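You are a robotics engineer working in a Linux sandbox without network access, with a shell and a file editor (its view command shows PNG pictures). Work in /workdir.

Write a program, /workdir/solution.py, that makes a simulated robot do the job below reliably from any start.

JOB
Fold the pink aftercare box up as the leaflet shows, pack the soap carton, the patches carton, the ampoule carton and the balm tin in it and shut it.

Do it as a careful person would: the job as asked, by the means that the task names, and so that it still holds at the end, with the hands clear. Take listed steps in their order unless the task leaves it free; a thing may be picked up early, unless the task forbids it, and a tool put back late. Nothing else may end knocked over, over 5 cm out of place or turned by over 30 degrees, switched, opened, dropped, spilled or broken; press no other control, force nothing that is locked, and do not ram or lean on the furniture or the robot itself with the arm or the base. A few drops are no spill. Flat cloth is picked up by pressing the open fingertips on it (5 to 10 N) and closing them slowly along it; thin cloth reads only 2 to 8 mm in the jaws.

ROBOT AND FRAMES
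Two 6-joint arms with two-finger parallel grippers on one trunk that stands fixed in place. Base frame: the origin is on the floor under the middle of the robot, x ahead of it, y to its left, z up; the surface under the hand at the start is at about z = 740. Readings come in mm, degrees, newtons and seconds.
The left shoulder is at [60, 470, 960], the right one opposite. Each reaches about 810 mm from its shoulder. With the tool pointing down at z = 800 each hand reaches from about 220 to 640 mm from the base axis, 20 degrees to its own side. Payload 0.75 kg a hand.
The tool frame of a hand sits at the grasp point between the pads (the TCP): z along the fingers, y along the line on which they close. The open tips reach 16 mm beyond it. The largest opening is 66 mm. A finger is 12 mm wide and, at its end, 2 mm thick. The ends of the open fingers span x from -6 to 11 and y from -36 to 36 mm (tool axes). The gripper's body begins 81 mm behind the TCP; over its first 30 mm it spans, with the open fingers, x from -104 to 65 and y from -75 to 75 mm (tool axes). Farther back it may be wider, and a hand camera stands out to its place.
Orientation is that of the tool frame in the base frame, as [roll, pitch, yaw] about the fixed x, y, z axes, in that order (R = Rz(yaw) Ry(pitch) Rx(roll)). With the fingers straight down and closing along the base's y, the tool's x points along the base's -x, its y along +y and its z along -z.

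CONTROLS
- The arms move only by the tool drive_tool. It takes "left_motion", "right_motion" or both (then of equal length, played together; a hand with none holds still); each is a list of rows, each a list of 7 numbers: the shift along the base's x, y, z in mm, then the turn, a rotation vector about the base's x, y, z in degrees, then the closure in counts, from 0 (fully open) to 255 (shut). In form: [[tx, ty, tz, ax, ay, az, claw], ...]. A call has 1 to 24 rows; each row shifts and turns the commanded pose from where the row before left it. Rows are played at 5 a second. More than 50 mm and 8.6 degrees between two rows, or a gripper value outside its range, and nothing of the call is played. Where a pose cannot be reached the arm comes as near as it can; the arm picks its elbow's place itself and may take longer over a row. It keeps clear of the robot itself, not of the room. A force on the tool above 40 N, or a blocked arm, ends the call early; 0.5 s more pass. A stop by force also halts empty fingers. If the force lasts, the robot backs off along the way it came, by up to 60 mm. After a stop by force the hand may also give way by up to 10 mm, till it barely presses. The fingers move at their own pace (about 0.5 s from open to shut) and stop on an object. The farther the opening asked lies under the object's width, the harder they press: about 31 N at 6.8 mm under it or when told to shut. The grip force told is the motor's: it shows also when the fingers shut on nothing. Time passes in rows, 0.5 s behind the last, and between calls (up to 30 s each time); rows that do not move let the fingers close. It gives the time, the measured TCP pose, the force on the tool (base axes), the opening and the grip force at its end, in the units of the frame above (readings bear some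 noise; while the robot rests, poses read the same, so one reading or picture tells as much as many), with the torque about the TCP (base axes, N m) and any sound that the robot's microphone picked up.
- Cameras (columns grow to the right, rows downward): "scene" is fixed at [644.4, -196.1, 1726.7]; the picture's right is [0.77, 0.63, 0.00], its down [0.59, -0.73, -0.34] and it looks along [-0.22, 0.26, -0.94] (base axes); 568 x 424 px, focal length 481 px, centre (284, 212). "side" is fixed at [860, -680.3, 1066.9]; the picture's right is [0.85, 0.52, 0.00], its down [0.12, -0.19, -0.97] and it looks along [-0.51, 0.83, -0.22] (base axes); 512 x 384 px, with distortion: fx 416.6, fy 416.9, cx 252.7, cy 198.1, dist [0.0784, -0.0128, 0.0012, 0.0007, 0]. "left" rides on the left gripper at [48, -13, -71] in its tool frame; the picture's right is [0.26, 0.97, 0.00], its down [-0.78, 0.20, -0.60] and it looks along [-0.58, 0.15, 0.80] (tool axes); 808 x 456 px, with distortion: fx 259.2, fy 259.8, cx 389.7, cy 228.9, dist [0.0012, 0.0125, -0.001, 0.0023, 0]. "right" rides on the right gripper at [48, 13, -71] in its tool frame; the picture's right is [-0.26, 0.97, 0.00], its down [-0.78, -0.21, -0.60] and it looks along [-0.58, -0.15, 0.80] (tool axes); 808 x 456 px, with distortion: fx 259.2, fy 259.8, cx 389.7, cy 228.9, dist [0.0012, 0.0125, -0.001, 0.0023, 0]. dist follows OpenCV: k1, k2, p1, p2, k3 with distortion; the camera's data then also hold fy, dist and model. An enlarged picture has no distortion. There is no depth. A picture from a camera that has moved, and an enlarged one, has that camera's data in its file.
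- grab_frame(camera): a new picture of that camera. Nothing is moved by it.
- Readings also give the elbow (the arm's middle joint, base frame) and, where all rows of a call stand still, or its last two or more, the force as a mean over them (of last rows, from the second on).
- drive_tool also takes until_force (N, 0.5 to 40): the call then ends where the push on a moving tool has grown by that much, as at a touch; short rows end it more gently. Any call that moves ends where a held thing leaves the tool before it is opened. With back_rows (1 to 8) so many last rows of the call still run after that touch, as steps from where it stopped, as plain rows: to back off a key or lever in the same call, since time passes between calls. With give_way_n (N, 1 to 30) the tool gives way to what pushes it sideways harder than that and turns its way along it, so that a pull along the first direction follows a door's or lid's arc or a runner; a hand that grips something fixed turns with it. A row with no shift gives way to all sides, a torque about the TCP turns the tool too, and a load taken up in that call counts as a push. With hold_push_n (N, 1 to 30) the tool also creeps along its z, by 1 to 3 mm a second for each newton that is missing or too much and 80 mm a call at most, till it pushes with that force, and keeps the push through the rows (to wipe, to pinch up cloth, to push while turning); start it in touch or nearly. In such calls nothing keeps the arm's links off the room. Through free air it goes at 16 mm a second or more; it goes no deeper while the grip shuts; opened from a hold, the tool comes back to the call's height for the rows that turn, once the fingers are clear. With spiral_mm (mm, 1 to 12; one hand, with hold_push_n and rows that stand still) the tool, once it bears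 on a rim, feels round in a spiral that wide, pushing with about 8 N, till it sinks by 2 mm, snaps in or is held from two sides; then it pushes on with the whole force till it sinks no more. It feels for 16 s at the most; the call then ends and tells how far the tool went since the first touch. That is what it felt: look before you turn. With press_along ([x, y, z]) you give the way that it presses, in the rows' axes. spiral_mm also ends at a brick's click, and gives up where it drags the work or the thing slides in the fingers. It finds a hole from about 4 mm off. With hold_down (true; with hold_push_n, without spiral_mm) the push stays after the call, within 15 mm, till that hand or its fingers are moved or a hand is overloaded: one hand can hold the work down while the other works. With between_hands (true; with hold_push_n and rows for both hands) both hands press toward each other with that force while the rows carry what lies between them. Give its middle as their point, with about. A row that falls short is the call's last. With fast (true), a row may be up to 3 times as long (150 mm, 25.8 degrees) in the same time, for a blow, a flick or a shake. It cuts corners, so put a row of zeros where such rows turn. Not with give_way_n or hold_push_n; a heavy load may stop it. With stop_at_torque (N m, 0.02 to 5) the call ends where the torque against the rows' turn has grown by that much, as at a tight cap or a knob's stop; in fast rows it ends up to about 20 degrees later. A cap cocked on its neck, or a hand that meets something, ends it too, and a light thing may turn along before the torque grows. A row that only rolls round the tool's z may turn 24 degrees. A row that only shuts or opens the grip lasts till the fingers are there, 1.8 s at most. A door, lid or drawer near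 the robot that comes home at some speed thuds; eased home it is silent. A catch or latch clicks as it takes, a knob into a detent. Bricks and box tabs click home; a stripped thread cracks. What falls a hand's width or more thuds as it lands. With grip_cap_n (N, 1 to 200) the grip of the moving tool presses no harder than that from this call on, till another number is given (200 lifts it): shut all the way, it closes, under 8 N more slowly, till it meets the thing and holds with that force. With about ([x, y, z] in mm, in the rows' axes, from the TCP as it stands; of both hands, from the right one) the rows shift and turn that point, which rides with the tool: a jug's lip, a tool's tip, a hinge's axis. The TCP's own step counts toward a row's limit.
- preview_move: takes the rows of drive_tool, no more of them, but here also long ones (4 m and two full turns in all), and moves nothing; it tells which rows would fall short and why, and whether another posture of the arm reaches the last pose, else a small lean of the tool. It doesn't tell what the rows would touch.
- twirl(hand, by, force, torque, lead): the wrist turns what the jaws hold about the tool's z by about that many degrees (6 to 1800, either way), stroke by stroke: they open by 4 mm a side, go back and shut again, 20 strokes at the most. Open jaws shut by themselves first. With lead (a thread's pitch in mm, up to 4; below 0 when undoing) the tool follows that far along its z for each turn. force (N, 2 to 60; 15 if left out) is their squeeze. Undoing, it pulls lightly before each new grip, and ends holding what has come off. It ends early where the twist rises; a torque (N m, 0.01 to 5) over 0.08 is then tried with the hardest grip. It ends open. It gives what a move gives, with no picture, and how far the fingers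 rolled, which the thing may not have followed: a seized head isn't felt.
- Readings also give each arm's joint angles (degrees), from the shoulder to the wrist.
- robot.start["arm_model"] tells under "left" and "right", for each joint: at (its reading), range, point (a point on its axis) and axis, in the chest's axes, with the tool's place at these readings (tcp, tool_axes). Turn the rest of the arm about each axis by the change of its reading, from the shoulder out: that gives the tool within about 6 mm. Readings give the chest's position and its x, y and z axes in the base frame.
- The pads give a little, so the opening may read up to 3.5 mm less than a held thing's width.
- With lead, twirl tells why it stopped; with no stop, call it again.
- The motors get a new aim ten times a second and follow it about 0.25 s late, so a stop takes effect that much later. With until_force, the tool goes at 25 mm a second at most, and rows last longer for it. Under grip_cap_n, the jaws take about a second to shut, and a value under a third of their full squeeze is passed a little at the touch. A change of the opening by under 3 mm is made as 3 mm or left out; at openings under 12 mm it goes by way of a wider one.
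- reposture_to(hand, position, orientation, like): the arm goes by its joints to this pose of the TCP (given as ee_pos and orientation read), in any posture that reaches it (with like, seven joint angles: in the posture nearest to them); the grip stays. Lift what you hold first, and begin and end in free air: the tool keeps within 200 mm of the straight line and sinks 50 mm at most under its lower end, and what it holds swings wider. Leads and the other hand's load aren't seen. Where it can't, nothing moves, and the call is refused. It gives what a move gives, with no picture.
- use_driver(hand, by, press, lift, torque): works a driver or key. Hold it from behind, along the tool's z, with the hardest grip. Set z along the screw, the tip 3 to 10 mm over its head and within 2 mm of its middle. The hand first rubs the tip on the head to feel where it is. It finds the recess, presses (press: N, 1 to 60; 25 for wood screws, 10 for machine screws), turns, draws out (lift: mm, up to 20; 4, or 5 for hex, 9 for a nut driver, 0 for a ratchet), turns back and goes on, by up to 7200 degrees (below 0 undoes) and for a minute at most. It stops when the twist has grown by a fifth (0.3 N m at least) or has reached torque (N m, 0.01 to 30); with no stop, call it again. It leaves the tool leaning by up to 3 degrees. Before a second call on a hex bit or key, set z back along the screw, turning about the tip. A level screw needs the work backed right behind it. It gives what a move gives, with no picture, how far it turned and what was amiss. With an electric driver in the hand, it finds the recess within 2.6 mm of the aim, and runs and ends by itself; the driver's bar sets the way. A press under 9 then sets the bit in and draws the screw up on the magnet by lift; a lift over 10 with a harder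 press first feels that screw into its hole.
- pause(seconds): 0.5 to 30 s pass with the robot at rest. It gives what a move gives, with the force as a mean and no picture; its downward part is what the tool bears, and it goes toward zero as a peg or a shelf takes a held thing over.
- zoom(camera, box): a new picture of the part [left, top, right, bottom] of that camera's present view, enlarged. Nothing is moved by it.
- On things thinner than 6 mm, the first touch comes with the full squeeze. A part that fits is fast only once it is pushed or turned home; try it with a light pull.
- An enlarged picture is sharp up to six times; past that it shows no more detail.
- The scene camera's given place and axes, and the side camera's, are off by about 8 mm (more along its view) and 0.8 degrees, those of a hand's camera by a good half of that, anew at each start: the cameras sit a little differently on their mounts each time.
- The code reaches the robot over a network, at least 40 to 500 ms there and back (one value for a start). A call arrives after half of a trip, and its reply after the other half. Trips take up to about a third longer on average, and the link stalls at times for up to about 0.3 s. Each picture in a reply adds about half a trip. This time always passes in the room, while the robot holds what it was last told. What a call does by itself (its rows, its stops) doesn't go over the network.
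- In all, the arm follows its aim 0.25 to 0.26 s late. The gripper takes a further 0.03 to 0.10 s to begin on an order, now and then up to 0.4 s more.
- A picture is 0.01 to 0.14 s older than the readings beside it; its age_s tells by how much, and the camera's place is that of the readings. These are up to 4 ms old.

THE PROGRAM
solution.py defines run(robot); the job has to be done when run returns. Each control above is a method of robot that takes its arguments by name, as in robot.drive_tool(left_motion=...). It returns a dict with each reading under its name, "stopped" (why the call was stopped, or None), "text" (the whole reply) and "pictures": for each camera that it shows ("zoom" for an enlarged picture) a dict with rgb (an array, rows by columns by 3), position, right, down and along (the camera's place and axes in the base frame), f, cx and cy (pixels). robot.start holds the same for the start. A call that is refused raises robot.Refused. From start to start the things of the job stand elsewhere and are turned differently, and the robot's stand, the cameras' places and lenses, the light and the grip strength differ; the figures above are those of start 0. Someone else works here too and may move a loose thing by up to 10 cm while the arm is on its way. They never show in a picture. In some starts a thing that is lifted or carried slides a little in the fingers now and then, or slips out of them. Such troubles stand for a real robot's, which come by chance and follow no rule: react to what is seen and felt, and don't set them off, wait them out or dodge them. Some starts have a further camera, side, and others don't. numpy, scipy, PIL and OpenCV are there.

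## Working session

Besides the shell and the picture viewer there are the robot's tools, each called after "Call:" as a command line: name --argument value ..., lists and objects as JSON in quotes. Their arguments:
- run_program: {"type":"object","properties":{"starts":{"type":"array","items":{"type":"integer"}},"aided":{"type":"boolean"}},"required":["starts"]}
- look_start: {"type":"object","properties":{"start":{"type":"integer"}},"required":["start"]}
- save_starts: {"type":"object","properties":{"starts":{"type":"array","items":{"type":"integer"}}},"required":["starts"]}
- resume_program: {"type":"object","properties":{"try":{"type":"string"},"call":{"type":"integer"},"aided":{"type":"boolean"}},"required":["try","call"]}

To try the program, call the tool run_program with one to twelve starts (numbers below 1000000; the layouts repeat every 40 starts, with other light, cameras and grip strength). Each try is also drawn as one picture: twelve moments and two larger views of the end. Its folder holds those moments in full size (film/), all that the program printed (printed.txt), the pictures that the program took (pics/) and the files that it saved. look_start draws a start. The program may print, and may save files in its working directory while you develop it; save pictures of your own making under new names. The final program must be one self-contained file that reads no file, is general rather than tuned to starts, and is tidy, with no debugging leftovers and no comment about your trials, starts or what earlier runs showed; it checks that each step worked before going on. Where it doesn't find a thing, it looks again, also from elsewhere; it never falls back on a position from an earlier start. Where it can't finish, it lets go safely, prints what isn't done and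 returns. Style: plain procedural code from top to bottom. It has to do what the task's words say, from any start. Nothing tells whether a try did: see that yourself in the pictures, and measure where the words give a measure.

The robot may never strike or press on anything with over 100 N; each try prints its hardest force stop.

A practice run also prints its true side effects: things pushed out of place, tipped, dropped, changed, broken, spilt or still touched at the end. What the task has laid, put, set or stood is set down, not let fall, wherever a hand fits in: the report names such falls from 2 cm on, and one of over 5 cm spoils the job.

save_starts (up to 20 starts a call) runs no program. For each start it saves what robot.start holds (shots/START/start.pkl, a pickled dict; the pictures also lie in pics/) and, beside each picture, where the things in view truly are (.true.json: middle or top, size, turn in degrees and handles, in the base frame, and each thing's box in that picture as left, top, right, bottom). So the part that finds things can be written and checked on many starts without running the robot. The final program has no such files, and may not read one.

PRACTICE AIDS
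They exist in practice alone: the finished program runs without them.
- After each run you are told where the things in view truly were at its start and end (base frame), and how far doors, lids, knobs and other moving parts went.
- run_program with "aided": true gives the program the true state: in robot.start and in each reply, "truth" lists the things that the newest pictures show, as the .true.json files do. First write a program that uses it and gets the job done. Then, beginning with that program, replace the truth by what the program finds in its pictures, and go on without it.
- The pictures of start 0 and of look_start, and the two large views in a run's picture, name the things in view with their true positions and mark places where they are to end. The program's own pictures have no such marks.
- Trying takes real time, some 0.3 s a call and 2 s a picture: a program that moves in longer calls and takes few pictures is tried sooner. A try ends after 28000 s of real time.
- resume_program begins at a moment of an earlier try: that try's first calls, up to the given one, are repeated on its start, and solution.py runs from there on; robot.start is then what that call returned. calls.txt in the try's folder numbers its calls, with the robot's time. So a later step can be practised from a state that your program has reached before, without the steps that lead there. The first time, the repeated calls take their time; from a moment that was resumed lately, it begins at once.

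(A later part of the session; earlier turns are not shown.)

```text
truly, at the end (base frame, mm): pink aftercare box middle [350.0, 48.0, 741.0], turned -43.0 degrees; soap carton middle [348.0, 91.0, 753.0], turned -44.0 degrees; pink aftercare box inside top [351.0, 49.0, 743.0], turned -43.0 degrees; patches carton middle [402.0, 48.0, 752.0], turned -45.0 degrees; ampoule carton middle [368.0, 11.0, 752.0], turned -40.0 degrees; balm tin middle [309.0, 52.0, 752.0], turned -32.0 degrees; pink aftercare box left back ear middle [350.0, 134.0, 767.0], turned to 89.5 degrees (shut 90.0, open 0.0); pink aftercare box left lid wing middle [292.0, 108.0, 771.0], turned to 88.0 degrees (shut 90.0, open 0.0); pink aftercare box left side middle [286.0, 107.0, 767.0], turned to 89.7 degrees (shut 90.0, open 0.0); pink aftercare box back wall middle [396.0, 97.0, 767.0], turned to 87.6 degrees (shut 90.0, open 0.0); pink aftercare box lid middle [355.0, 53.0, 790.0], turned to 94.7 degrees (shut 90.0, open 0.0); pink aftercare box right back ear middle [435.0, 55.0, 767.0], turned to 89.5 degrees (shut 90.0, open 0.0); pink aftercare box right front ear middle [349.0, -38.0, 767.0], turned to 89.6 degrees (shut 90.0, open 0.0); pink aftercare box left front ear middle [265.0, 40.0, 767.0], turned to 89.6 degrees (shut 90.0, open 0.0); pink aftercare box wall top middle [307.0, 1.0, 792.0], turned to 93.9 degrees (shut 90.0, open 0.0); pink aftercare box lid flap middle [312.0, 7.0, 766.0], turned to 83.6 degrees (shut 90.0, open 0.0)
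truly, parts that move: pink aftercare box back wall turns from 90 (shut) to 0 (open) degrees: -0 at the start, -2.6 to 90.5 on the way, 87.6 at the end; pink aftercare box right back ear turns from 90 (shut) to 0 (open) degrees: 0 at the start, -17.6 to 147.1 on the way, 89.5 at the end; pink aftercare box lid turns from 90 (shut) to 0 (open) degrees: -0 at the start, -0.6 to 94.7 on the way, 94.7 at the end; pink aftercare box right side turns from 90 (shut) to 0 (open) degrees: -0 at the start, -0 to 142.6 on the way, 89.7 at the end; pink aftercare box right lid wing turns from 90 (shut) to 0 (open) degrees: 0 at the start, 0 to 152 on the way, 89.7 at the end; pink aftercare box left back ear turns from 90 (shut) to 0 (open) degrees: 0 at the start, -10.5 to 156.4 on the way, 89.5 at the end; pink aftercare box left lid wing turns from 90 (shut) to 0 (open) degrees: 0 at the start, 0 to 148.2 on the way, 88 at the end; pink aftercare box left side turns from 90 (shut) to 0 (open) degrees: -0 at the start, -0 to 139.7 on the way, 89.7 at the end
Could not fold the right side up: stopped in row 2 (left hand): the force on the tool passed its limit at 40 N (the readings are from after the stop); the commanded pose is now the measured one

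start 148: the program ran to its end; ended at 1740 s after 829 calls; force stops 0; side effects: none; picture: runs/110_start148/film.png
truly, at the start (base frame, mm): pink aftercare box middle [336.0, 94.0, 741.0], turned -43.0 degrees; soap carton middle [473.0, -88.0, 758.0], turned -52.0 degrees; pink aftercare box inside top [337.0, 95.0, 743.0], turned -43.0 degrees; patches carton middle [622.0, -99.0, 757.0], turned -52.0 degrees; ampoule carton middle [560.0, -20.0, 757.0], turned -52.0 degrees; balm tin middle [535.0, -166.0, 757.0], turned -52.0 degrees; pink aftercare box left side middle [253.0, 170.0, 741.0], turned to -0.0 degrees (shut 90.0, open 0.0); pink aftercare box back wall middle [398.0, 162.0, 741.0], turned to -0.0 degrees (shut 90.0, open 0.0); pink aftercare box right front ear middle [356.0, -50.0, 741.0], turned to -0.0 degrees (shut 90.0, open 0.0); pink aftercare box left back ear middle [316.0, 237.0, 741.0], turned to 0.0 degrees (shut 90.0, open 0.0); pink aftercare box front wall middle [273.0, 26.0, 741.0], turned to -0.0 degrees (shut 90.0, open 0.0); pink aftercare box left front ear middle [191.0, 102.0, 741.0], turned to -0.0 degrees (shut 90.0, open 0.0); pink aftercare box wall top middle [254.0, 5.0, 741.0], turned to -0.0 degrees (shut 90.0, open 0.0); pink aftercare box inner wall middle [235.0, -16.0, 741.0], turned to -0.0 degrees (shut 90.0, open 0.0); pink aftercare box right side middle [418.0, 18.0, 741.0], turned to -0.0 degrees (shut 90.0, open 0.0); pink aftercare box lid middle [457.0, 226.0, 741.0], turned to -0.0 degrees (shut 90.0, open 0.0)
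truly, at the end (base frame, mm): pink aftercare box middle [345.0, 67.0, 741.0], turned -41.0 degrees; soap carton middle [342.0, 112.0, 753.0], turned -42.0 degrees; pink aftercare box inside top [346.0, 68.0, 743.0], turned -41.0 degrees; patches carton middle [396.0, 61.0, 752.0], turned -41.0 degrees; ampoule carton middle [362.0, 25.0, 752.0], turned -41.0 degrees; balm tin middle [305.0, 71.0, 752.0], turned -34.0 degrees; pink aftercare box left back ear middle [343.0, 153.0, 767.0], turned to 89.5 degrees (shut 90.0, open 0.0); pink aftercare box left lid wing middle [286.0, 125.0, 771.0], turned to 89.0 degrees (shut 90.0, open 0.0); pink aftercare box left side middle [280.0, 124.0, 767.0], turned to 89.7 degrees (shut 90.0, open 0.0); pink aftercare box back wall middle [390.0, 118.0, 767.0], turned to 87.6 degrees (shut 90.0, open 0.0); pink aftercare box lid middle [350.0, 72.0, 790.0], turned to 94.6 degrees (shut 90.0, open 0.0); pink aftercare box right back ear middle [430.0, 76.0, 767.0], turned to 89.5 degrees (shut 90.0, open 0.0); pink aftercare box left front ear middle [260.0, 57.0, 767.0], turned to 89.6 degrees (shut 90.0, open 0.0); pink aftercare box wall top middle [303.0, 19.0, 792.0], turned to 94.1 degrees (shut 90.0, open 0.0); pink aftercare box right front ear middle [346.0, -19.0, 767.0], turned to 89.6 degrees (shut 90.0, open 0.0); pink aftercare box lid flap middle [308.0, 25.0, 767.0], turned to 83.7 degrees (shut 90.0, open 0.0)
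truly, parts that move: pink aftercare box left side turns from 90 (shut) to 0 (open) degrees: -0 at the start, -0 to 141.5 on the way, 89.7 at the end; pink aftercare box back wall turns from 90 (shut) to 0 (open) degrees: -0 at the start, -3.3 to 90.5 on the way, 87.6 at the end; pink aftercare box right front ear turns from 90 (shut) to 0 (open) degrees: -0 at the start, -18.8 to 138.1 on the way, 89.6 at the end; pink aftercare box left back ear turns from 90 (shut) to 0 (open) degrees: 0 at the start, -14.4 to 148.7 on the way, 89.5 at the end; pink aftercare box front wall turns from 90 (shut) to 0 (open) degrees: -0 at the start, -0.1 to 90.7 on the way, 89.5 at the end; pink aftercare box left front ear turns from 90 (shut) to 0 (open) degrees: -0 at the start, -14.4 to 133.6 on the way, 89.6 at the end; pink aftercare box wall top turns from 90 (shut) to 0 (open) degrees: -0 at the start, -0.1 to 94.1 on the way, 94.1 at the end; pink aftercare box inner wall turns from 90 (shut) to 0 (open) degrees: -0 at the start, -0.1 to 123 on the way, 86.4 at the end

start 149: the program ran to its end; ended at 1889 s after 868 calls; force stops 0; side effects: none; picture: runs/110_start149/film.png
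truly, at the start (base frame, mm): pink aftercare box middle [348.0, 79.0, 741.0], turned -26.0 degrees; soap carton middle [477.0, -112.0, 758.0], turned -39.0 degrees; pink aftercare box inside top [349.0, 80.0, 743.0], turned -26.0 degrees; patches carton middle [624.0, -88.0, 757.0], turned -39.0 degrees; ampoule carton middle [546.0, -26.0, 757.0], turned -39.0 degrees; balm tin middle [555.0, -174.0, 757.0], turned -39.0 degrees; pink aftercare box back wall middle [388.0, 162.0, 741.0], turned to -0.0 degrees (shut 90.0, open 0.0); pink aftercare box front wall middle [308.0, -4.0, 741.0], turned to -0.0 degrees (shut 90.0, open 0.0); pink aftercare box left side middle [247.0, 128.0, 741.0], turned to -0.0 degrees (shut 90.0, open 0.0); pink aftercare box right side middle [449.0, 30.0, 741.0], turned to -0.0 degrees (shut 90.0, open 0.0); pink aftercare box wall top middle [295.0, -30.0, 741.0], turned to -0.0 degrees (shut 90.0, open 0.0); pink aftercare box left back ear middle [287.0, 210.0, 741.0], turned to 0.0 degrees (shut 90.0, open 0.0); pink aftercare box left front ear middle [207.0, 44.0, 741.0], turned to -0.0 degrees (shut 90.0, open 0.0); pink aftercare box right back ear middle [489.0, 112.0, 741.0], turned to 0.0 degrees (shut 90.0, open 0.0); pink aftercare box inner wall middle [282.0, -56.0, 741.0], turned to -0.0 degrees (shut 90.0, open 0.0); pink aftercare box right front ear middle [408.0, -54.0, 741.0], turned to -0.0 degrees (shut 90.0, open 0.0)
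truly, at the end (base frame, mm): pink aftercare box middle [344.0, 55.0, 741.0], turned -43.0 degrees; soap carton middle [337.0, 99.0, 753.0], turned -42.0 degrees; pink aftercare box inside top [345.0, 56.0, 743.0], turned -43.0 degrees; patches carton middle [390.0, 49.0, 752.0], turned -43.0 degrees; ampoule carton middle [358.0, 14.0, 752.0], turned -42.0 degrees; balm tin middle [303.0, 60.0, 752.0], turned -21.0 degrees; pink aftercare box left back ear middle [344.0, 141.0, 767.0], turned to 89.4 degrees (shut 90.0, open 0.0); pink aftercare box left lid wing middle [286.0, 114.0, 772.0], turned to 89.5 degrees (shut 90.0, open 0.0); pink aftercare box left side middle [280.0, 113.0, 767.0], turned to 89.7 degrees (shut 90.0, open 0.0); pink aftercare box back wall middle [390.0, 104.0, 767.0], turned to 87.6 degrees (shut 90.0, open 0.0); pink aftercare box lid middle [348.0, 60.0, 791.0], turned to 93.7 degrees (shut 90.0, open 0.0); pink aftercare box right back ear middle [429.0, 62.0, 767.0], turned to 89.4 degrees (shut 90.0, open 0.0); pink aftercare box left front ear middle [258.0, 47.0, 767.0], turned to 89.6 degrees (shut 90.0, open 0.0); pink aftercare box right front ear middle [343.0, -31.0, 767.0], turned to 89.6 degrees (shut 90.0, open 0.0); pink aftercare box wall top middle [301.0, 8.0, 792.0], turned to 94.1 degrees (shut 90.0, open 0.0); pink aftercare box lid flap middle [306.0, 14.0, 769.0], turned to 84.7 degrees (shut 90.0, open 0.0)
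truly, parts that move: pink aftercare box back wall turns from 90 (shut) to 0 (open) degrees: -0 at the start, -1.2 to 90.5 on the way, 87.6 at the end; pink aftercare box front wall turns from 90 (shut) to 0 (open) degrees: -0 at the start, -0.1 to 90.8 on the way, 89.5 at the end; pink aftercare box left side turns from 90 (shut) to 0 (open) degrees: -0 at the start, -0 to 138.5 on the way, 89.7 at the end; pink aftercare box right side turns from 90 (shut) to 0 (open) degrees: -0 at the start, -0 to 140.2 on the way, 89.7 at the end; pink aftercare box wall top turns from 90 (shut) to 0 (open) degrees: -0 at the start, -0.2 to 94.1 on the way, 94.1 at the end; pink aftercare box left back ear turns from 90 (shut) to 0 (open) degrees: 0 at the start, -8 to 147.5 on the way, 89.4 at the end; pink aftercare box left front ear turns from 90 (shut) to 0 (open) degrees: -0 at the start, -8 to 133.4 on the way, 89.6 at the end; pink aftercare box right back ear turns from 90 (shut) to 0 (open) degrees: 0 at the start, -11.7 to 146.9 on the way, 89.4 at the end
Trying again: the balm tin has slipped out of the fingers

start 150: the program ran to its end; ended at 1718 s after 841 calls; force stops 0; side effects: none; picture: runs/110_start150/film.png
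truly, at the start (base frame, mm): pink aftercare box middle [336.0, 113.0, 741.0], turned -50.0 degrees; soap carton middle [444.0, -91.0, 758.0], turned -51.0 degrees; pink aftercare box inside top [337.0, 114.0, 743.0], turned -50.0 degrees; patches carton middle [592.0, -100.0, 757.0], turned -51.0 degrees; ampoule carton middle [530.0, -22.0, 757.0], turned -51.0 degrees; balm tin middle [506.0, -169.0, 757.0], turned -51.0 degrees; pink aftercare box right front ear middle [336.0, -33.0, 741.0], turned to -0.0 degrees (shut 90.0, open 0.0); pink aftercare box front wall middle [265.0, 54.0, 741.0], turned to -0.0 degrees (shut 90.0, open 0.0); pink aftercare box wall top middle [243.0, 35.0, 741.0], turned to -0.0 degrees (shut 90.0, open 0.0); pink aftercare box left front ear middle [193.0, 140.0, 741.0], turned to -0.0 degrees (shut 90.0, open 0.0); pink aftercare box left side middle [264.0, 199.0, 741.0], turned to -0.0 degrees (shut 90.0, open 0.0); pink aftercare box inner wall middle [221.0, 17.0, 741.0], turned to -0.0 degrees (shut 90.0, open 0.0); pink aftercare box right side middle [407.0, 26.0, 741.0], turned to -0.0 degrees (shut 90.0, open 0.0); aftercare board middle [518.0, -96.0, 744.0], turned -51.0 degrees; pink aftercare box back wall middle [407.0, 171.0, 741.0], turned to -0.0 degrees (shut 90.0, open 0.0); pink aftercare box left back ear middle [335.0, 257.0, 741.0], turned to 0.0 degrees (shut 90.0, open 0.0)
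truly, at the end (base frame, mm): pink aftercare box middle [348.0, 53.0, 741.0], turned -42.0 degrees; soap carton middle [346.0, 94.0, 753.0], turned -42.0 degrees; pink aftercare box inside top [349.0, 54.0, 743.0], turned -42.0 degrees; patches carton middle [394.0, 48.0, 752.0], turned -42.0 degrees; ampoule carton middle [359.0, 13.0, 752.0], turned -41.0 degrees; balm tin middle [308.0, 59.0, 752.0], turned -36.0 degrees; pink aftercare box left back ear middle [347.0, 139.0, 767.0], turned to 89.5 degrees (shut 90.0, open 0.0); pink aftercare box left lid wing middle [290.0, 111.0, 771.0], turned to 89.6 degrees (shut 90.0, open 0.0); pink aftercare box left side middle [284.0, 111.0, 767.0], turned to 89.7 degrees (shut 90.0, open 0.0); pink aftercare box back wall middle [393.0, 104.0, 767.0], turned to 87.6 degrees (shut 90.0, open 0.0); pink aftercare box lid middle [353.0, 58.0, 790.0], turned to 94.5 degrees (shut 90.0, open 0.0); pink aftercare box right back ear middle [434.0, 62.0, 767.0], turned to 89.5 degrees (shut 90.0, open 0.0); pink aftercare box left front ear middle [263.0, 44.0, 767.0], turned to 89.6 degrees (shut 90.0, open 0.0); pink aftercare box right front ear middle [349.0, -32.0, 767.0], turned to 89.6 degrees (shut 90.0, open 0.0); pink aftercare box wall top middle [306.0, 6.0, 792.0], turned to 94.2 degrees (shut 90.0, open 0.0); pink aftercare box lid flap middle [311.0, 12.0, 767.0], turned to 83.8 degrees (shut 90.0, open 0.0)
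truly, parts that move: pink aftercare box right front ear turns from 90 (shut) to 0 (open) degrees: -0 at the start, -19.7 to 138.2 on the way, 89.6 at the end; pink aftercare box front wall turns from 90 (shut) to 0 (open) degrees: -0 at the start, -0.3 to 90.8 on the way, 89.5 at the end; pink aftercare box wall top turns from 90 (shut) to 0 (open) degrees: -0 at the start, -1.5 to 94.2 on the way, 94.2 at the end; pink aftercare box left front ear turns from 90 (shut) to 0 (open) degrees: -0 at the start, -10 to 133.4 on the way, 89.6 at the end; pink aftercare box left side turns from 90 (shut) to 0 (open) degrees: -0 at the start, -0 to 139.4 on the way, 89.7 at the end; pink aftercare box inner wall turns from 90 (shut) to 0 (open) degrees: -0 at the start, -0.1 to 121.4 on the way, 86.3 at the end; pink aftercare box right side turns from 90 (shut) to 0 (open) degrees: -0 at the start, -0 to 143.3 on the way, 89.7 at the end; pink aftercare box back wall turns from 90 (shut) to 0 (open) degrees: -0 at the start, -2.7 to 90.6 on the way, 87.6 at the end

start 151: the program ran to its end; ended at 2166 s after 918 calls; force stops 0; side effects: none; picture: runs/110_start151/film.png
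truly, at the start (base frame, mm): pink aftercare box middle [321.0, 135.0, 741.0], turned -56.0 degrees; soap carton middle [476.0, -71.0, 758.0], turned -56.0 degrees; pink aftercare box inside top [322.0, 136.0, 743.0], turned -56.0 degrees; patches carton middle [623.0, -93.0, 757.0], turned -56.0 degrees; ampoule carton middle [567.0, -9.0, 757.0], turned -56.0 degrees; balm tin middle [531.0, -154.0, 757.0], turned -56.0 degrees; pink aftercare box back wall middle [397.0, 187.0, 741.0], turned to -0.0 degrees (shut 90.0, open 0.0); pink aftercare box right side middle [383.0, 42.0, 741.0], turned to -0.0 degrees (shut 90.0, open 0.0); pink aftercare box front wall middle [244.0, 83.0, 741.0], turned to -0.0 degrees (shut 90.0, open 0.0); pink aftercare box right front ear middle [307.0, -9.0, 741.0], turned to -0.0 degrees (shut 90.0, open 0.0); pink aftercare box right back ear middle [459.0, 94.0, 741.0], turned to 0.0 degrees (shut 90.0, open 0.0); pink aftercare box left side middle [258.0, 228.0, 741.0], turned to -0.0 degrees (shut 90.0, open 0.0); pink aftercare box wall top middle [220.0, 67.0, 741.0], turned to -0.0 degrees (shut 90.0, open 0.0); pink aftercare box left back ear middle [334.0, 279.0, 741.0], turned to 0.0 degrees (shut 90.0, open 0.0); pink aftercare box inner wall middle [197.0, 51.0, 741.0], turned to -0.0 degrees (shut 90.0, open 0.0); pink aftercare box left front ear middle [181.0, 176.0, 741.0], turned to -0.0 degrees (shut 90.0, open 0.0)
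truly, at the end (base frame, mm): pink aftercare box middle [353.0, 49.0, 741.0], turned -43.0 degrees; soap carton middle [347.0, 93.0, 753.0], turned -43.0 degrees; pink aftercare box inside top [354.0, 51.0, 743.0], turned -43.0 degrees; patches carton middle [401.0, 50.0, 752.0], turned -42.0 degrees; ampoule carton middle [368.0, 13.0, 752.0], turned -40.0 degrees; balm tin middle [314.0, 57.0, 752.0], turned -40.0 degrees; pink aftercare box left back ear middle [354.0, 135.0, 767.0], turned to 89.5 degrees (shut 90.0, open 0.0); pink aftercare box left lid wing middle [296.0, 108.0, 773.0], turned to 90.4 degrees (shut 90.0, open 0.0); pink aftercare box left side middle [290.0, 108.0, 767.0], turned to 89.7 degrees (shut 90.0, open 0.0); pink aftercare box back wall middle [399.0, 99.0, 767.0], turned to 87.6 degrees (shut 90.0, open 0.0); pink aftercare box lid middle [358.0, 54.0, 792.0], turned to 93.1 degrees (shut 90.0, open 0.0); pink aftercare box right back ear middle [439.0, 56.0, 767.0], turned to 89.5 degrees (shut 90.0, open 0.0); pink aftercare box left front ear middle [268.0, 42.0, 767.0], turned to 89.6 degrees (shut 90.0, open 0.0); pink aftercare box right front ear middle [352.0, -36.0, 767.0], turned to 89.6 degrees (shut 90.0, open 0.0); pink aftercare box wall top middle [310.0, 3.0, 792.0], turned to 93.5 degrees (shut 90.0, open 0.0); pink aftercare box lid flap middle [315.0, 9.0, 770.0], turned to 85.9 degrees (shut 90.0, open 0.0)
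truly, parts that move: pink aftercare box back wall turns from 90 (shut) to 0 (open) degrees: -0 at the start, -2.3 to 90.5 on the way, 87.6 at the end; pink aftercare box right side turns from 90 (shut) to 0 (open) degrees: -0 at the start, -0 to 140.3 on the way, 89.7 at the end; pink aftercare box front wall turns from 90 (shut) to 0 (open) degrees: -0 at the start, -0.2 to 90.6 on the way, 89.5 at the end; pink aftercare box right front ear turns from 90 (shut) to 0 (open) degrees: -0 at the start, -11.9 to 136.3 on the way, 89.6 at the end; pink aftercare box right back ear turns from 90 (shut) to 0 (open) degrees: 0 at the start, -11.9 to 146.4 on the way, 89.5 at the end; pink aftercare box left side turns from 90 (shut) to 0 (open) degrees: -0 at the start, -0 to 139.5 on the way, 89.7 at the end; pink aftercare box wall top turns from 90 (shut) to 0 (open) degrees: -0 at the start, -0.1 to 94.1 on the way, 93.5 at the end; pink aftercare box left back ear turns from 90 (shut) to 0 (open) degrees: 0 at the start, -10.1 to 144.9 on the way, 89.5 at the end

start 152: the program ran to its end; ended at 1796 s after 829 calls; force stops 0; side effects: none; picture: runs/110_start152/film.png
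truly, at the start (base frame, mm): pink aftercare box middle [302.0, 120.0, 741.0], turned -35.0 degrees; soap carton middle [458.0, -67.0, 758.0], turned -51.0 degrees; pink aftercare box inside top [303.0, 122.0, 743.0], turned -35.0 degrees; patches carton middle [606.0, -76.0, 757.0], turned -51.0 degrees; ampoule carton middle [544.0, 2.0, 757.0], turned -51.0 degrees; balm tin middle [520.0, -144.0, 757.0], turned -51.0 degrees; pink aftercare box lid middle [404.0, 268.0, 741.0], turned to -0.0 degrees (shut 90.0, open 0.0); pink aftercare box back wall middle [355.0, 196.0, 741.0], turned to -0.0 degrees (shut 90.0, open 0.0); pink aftercare box right lid wing middle [489.0, 213.0, 741.0], turned to 0.0 degrees (shut 90.0, open 0.0); pink aftercare box lid flap middle [451.0, 336.0, 741.0], turned to 0.0 degrees (shut 90.0, open 0.0); pink aftercare box right back ear middle [447.0, 132.0, 741.0], turned to 0.0 degrees (shut 90.0, open 0.0); pink aftercare box left lid wing middle [323.0, 328.0, 741.0], turned to 0.0 degrees (shut 90.0, open 0.0); pink aftercare box left back ear middle [262.0, 259.0, 741.0], turned to 0.0 degrees (shut 90.0, open 0.0); pink aftercare box right side middle [395.0, 57.0, 741.0], turned to -0.0 degrees (shut 90.0, open 0.0); pink aftercare box left side middle [210.0, 184.0, 741.0], turned to -0.0 degrees (shut 90.0, open 0.0); pink aftercare box right front ear middle [342.0, -19.0, 741.0], turned to -0.0 degrees (shut 90.0, open 0.0)
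truly, at the end (base frame, mm): pink aftercare box middle [338.0, 54.0, 741.0], turned -43.0 degrees; soap carton middle [336.0, 99.0, 753.0], turned -44.0 degrees; pink aftercare box inside top [339.0, 55.0, 743.0], turned -43.0 degrees; patches carton middle [387.0, 44.0, 752.0], turned -44.0 degrees; ampoule carton middle [352.0, 10.0, 752.0], turned -43.0 degrees; balm tin middle [298.0, 60.0, 752.0], turned -39.0 degrees; pink aftercare box left back ear middle [339.0, 140.0, 767.0], turned to 89.4 degrees (shut 90.0, open 0.0); pink aftercare box left lid wing middle [281.0, 113.0, 773.0], turned to 90.1 degrees (shut 90.0, open 0.0); pink aftercare box left side middle [275.0, 113.0, 767.0], turned to 89.7 degrees (shut 90.0, open 0.0); pink aftercare box back wall middle [384.0, 103.0, 767.0], turned to 87.6 degrees (shut 90.0, open 0.0); pink aftercare box lid middle [343.0, 59.0, 792.0], turned to 93.3 degrees (shut 90.0, open 0.0); pink aftercare box right back ear middle [424.0, 60.0, 767.0], turned to 89.4 degrees (shut 90.0, open 0.0); pink aftercare box left front ear middle [253.0, 46.0, 767.0], turned to 89.6 degrees (shut 90.0, open 0.0); pink aftercare box right front ear middle [337.0, -32.0, 767.0], turned to 89.6 degrees (shut 90.0, open 0.0); pink aftercare box wall top middle [295.0, 7.0, 792.0], turned to 93.7 degrees (shut 90.0, open 0.0); pink aftercare box lid flap middle [300.0, 13.0, 770.0], turned to 85.5 degrees (shut 90.0, open 0.0)
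truly, parts that move: pink aftercare box lid turns from 90 (shut) to 0 (open) degrees: -0 at the start, -0.5 to 93.7 on the way, 93.3 at the end; pink aftercare box back wall turns from 90 (shut) to 0 (open) degrees: -0 at the start, -3 to 90.5 on the way, 87.6 at the end; pink aftercare box right lid wing turns from 90 (shut) to 0 (open) degrees: 0 at the start, 0 to 151.7 on the way, 89.7 at the end; pink aftercare box lid flap turns from 90 (shut) to 0 (open) degrees: 0 at the start, 0 to 120.6 on the way, 85.5 at the end; pink aftercare box right back ear turns from 90 (shut) to 0 (open) degrees: 0 at the start, -17.5 to 142.8 on the way, 89.4 at the end; pink aftercare box left lid wing turns from 90 (shut) to 0 (open) degrees: 0 at the start, 0 to 154 on the way, 90.1 at the end; pink aftercare box left back ear turns from 90 (shut) to 0 (open) degrees: 0 at the start, -13.5 to 146.1 on the way, 89.4 at the end; pink aftercare box right side turns from 90 (shut) to 0 (open) degrees: -0 at the start, -0 to 142.5 on the way, 89.7 at the end

start 153: the program ran to its end; ended at 2127 s after 898 calls; force stops 0; side effects: none; picture: runs/110_start153/film.png
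truly, at the start (base frame, mm): pink aftercare box middle [294.0, 146.0, 741.0], turned -65.0 degrees; soap carton middle [485.0, -70.0, 758.0], turned -45.0 degrees; pink aftercare box inside top [295.0, 147.0, 743.0], turned -65.0 degrees; patches carton middle [633.0, -64.0, 757.0], turned -45.0 degrees; ampoule carton middle [563.0, 8.0, 757.0], turned -45.0 degrees; balm tin middle [555.0, -141.0, 757.0], turned -45.0 degrees; pink aftercare box back wall middle [377.0, 186.0, 741.0], turned to -0.0 degrees (shut 90.0, open 0.0); pink aftercare box right side middle [341.0, 45.0, 741.0], turned to -0.0 degrees (shut 90.0, open 0.0); pink aftercare box right back ear middle [424.0, 84.0, 741.0], turned to 0.0 degrees (shut 90.0, open 0.0); pink aftercare box front wall middle [210.0, 107.0, 741.0], turned to -0.0 degrees (shut 90.0, open 0.0); pink aftercare box right front ear middle [258.0, 6.0, 741.0], turned to -0.0 degrees (shut 90.0, open 0.0); pink aftercare box wall top middle [184.0, 95.0, 741.0], turned to -0.0 degrees (shut 90.0, open 0.0); pink aftercare box left side middle [246.0, 248.0, 741.0], turned to -0.0 degrees (shut 90.0, open 0.0); pink aftercare box lid middle [456.0, 222.0, 741.0], turned to -0.0 degrees (shut 90.0, open 0.0); pink aftercare box left back ear middle [329.0, 287.0, 741.0], turned to 0.0 degrees (shut 90.0, open 0.0); pink aftercare box right lid wing middle [502.0, 132.0, 741.0], turned to 0.0 degrees (shut 90.0, open 0.0)
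truly, at the end (base frame, mm): pink aftercare box middle [340.0, 53.0, 741.0], turned -42.0 degrees; soap carton middle [337.0, 99.0, 753.0], turned -42.0 degrees; pink aftercare box inside top [342.0, 54.0, 743.0], turned -42.0 degrees; patches carton middle [389.0, 46.0, 752.0], turned -42.0 degrees; ampoule carton middle [352.0, 15.0, 752.0], turned -41.0 degrees; balm tin middle [301.0, 62.0, 752.0], turned -29.0 degrees; pink aftercare box left back ear middle [339.0, 139.0, 767.0], turned to 89.4 degrees (shut 90.0, open 0.0); pink aftercare box left lid wing middle [282.0, 111.0, 773.0], turned to 89.7 degrees (shut 90.0, open 0.0); pink aftercare box left side middle [276.0, 111.0, 767.0], turned to 89.6 degrees (shut 90.0, open 0.0); pink aftercare box back wall middle [385.0, 103.0, 767.0], turned to 87.6 degrees (shut 90.0, open 0.0); pink aftercare box lid middle [345.0, 58.0, 792.0], turned to 93.1 degrees (shut 90.0, open 0.0); pink aftercare box right back ear middle [426.0, 61.0, 767.0], turned to 89.4 degrees (shut 90.0, open 0.0); pink aftercare box right front ear middle [341.0, -33.0, 767.0], turned to 89.6 degrees (shut 90.0, open 0.0); pink aftercare box left front ear middle [255.0, 44.0, 767.0], turned to 89.6 degrees (shut 90.0, open 0.0); pink aftercare box wall top middle [298.0, 5.0, 792.0], turned to 91.7 degrees (shut 90.0, open 0.0); pink aftercare box lid flap middle [304.0, 12.0, 770.0], turned to 86.7 degrees (shut 90.0, open 0.0)
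truly, parts that move: pink aftercare box back wall turns from 90 (shut) to 0 (open) degrees: -0 at the start, -3.1 to 90.5 on the way, 87.6 at the end; pink aftercare box right side turns from 90 (shut) to 0 (open) degrees: -0 at the start, -0 to 142.2 on the way, 89.6 at the end; pink aftercare box right back ear turns from 90 (shut) to 0 (open) degrees: 0 at the start, -16.6 to 147 on the way, 89.4 at the end; pink aftercare box front wall turns from 90 (shut) to 0 (open) degrees: -0 at the start, -0.1 to 90.5 on the way, 89.4 at the end; pink aftercare box right front ear turns from 90 (shut) to 0 (open) degrees: -0 at the start, -16.7 to 137.7 on the way, 89.6 at the end; pink aftercare box wall top turns from 90 (shut) to 0 (open) degrees: -0 at the start, -0.5 to 93 on the way, 91.7 at the end; pink aftercare box left side turns from 90 (shut) to 0 (open) degrees: -0 at the start, -0 to 141.7 on the way, 89.6 at the end; pink aftercare box lid turns from 90 (shut) to 0 (open) degrees: -0 at the start, -0.7 to 93.5 on the way, 93.1 at the end
```

```bash
cd /workdir && cmp solution.py keep/final110.py && cmp solution.py runs/110_start153/solution.py && echo same; for d in runs/110_start*; do echo "$d: $(cat $d/printed.txt | cut -c1-150)"; done; echo '--- leftovers?'; grep -nE "open\(|pickle|truth|DBG|LOG\(|imwrite|np\.load|trial|earlier run|start [0-9]" solution.py; ls runs/110_start153/film; python - <<'EOF'
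import cv2,glob,numpy as np
ims=[]
for d in sorted(glob.glob('/workdir/runs/110_start*')):
    f=sorted(glob.glob(d+'/film/[0-9]*'))[-1]
    im=cv2.resize(cv2.imread(f),(480,358)); cv2.putText(im,d[-3:],(6,24),0,.8,(0,0,255),2); ims.append(im)
cv2.imwrite('/tmp/ends.png',np.vstack([np.hstack(ims[i:i+4]) for i in range(0,12,4)]))
EOF
```

```text
same
runs/110_start142: 
runs/110_start143: Could not roll the front wall in: the far finger has caught on the edge of the inner wall
runs/110_start144: 
runs/110_start145: 
runs/110_start146: 
runs/110_start147: Could not fold the right side up: stopped in row 2 (left hand): the force on the tool passed its limit at 40 N (the readings are from after the stop);
runs/110_start148: 
runs/110_start149: Trying again: the balm tin has slipped out of the fingers
runs/110_start150: 
runs/110_start151: 
runs/110_start152: 
runs/110_start153: 
--- leftovers?
00_0s.png
01_57s.png
02_109s.png
03_196s.png
04_309s.png
05_491s.png
06_716s.png
07_887s.png
08_1097s.png
09_1430s.png
10_1762s.png
11_2127s.png
```

View /tmp/ends.png

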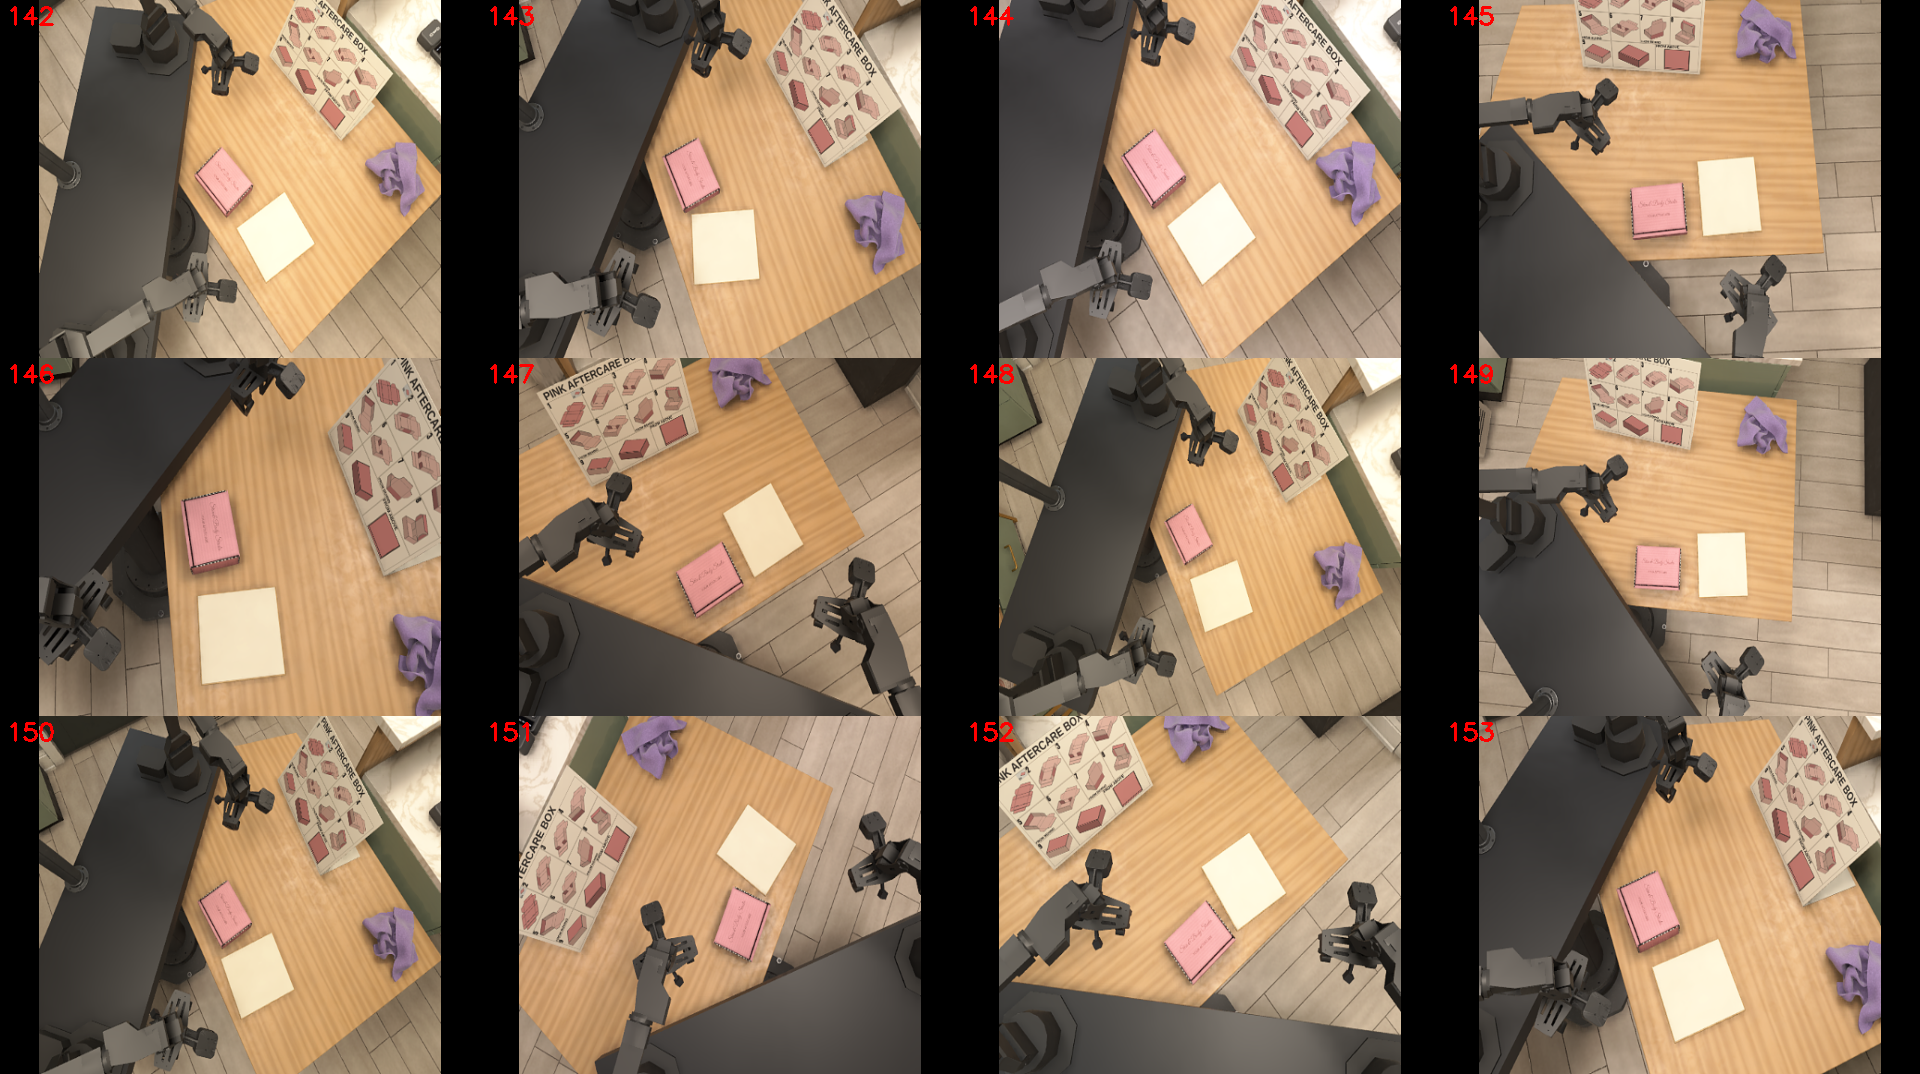

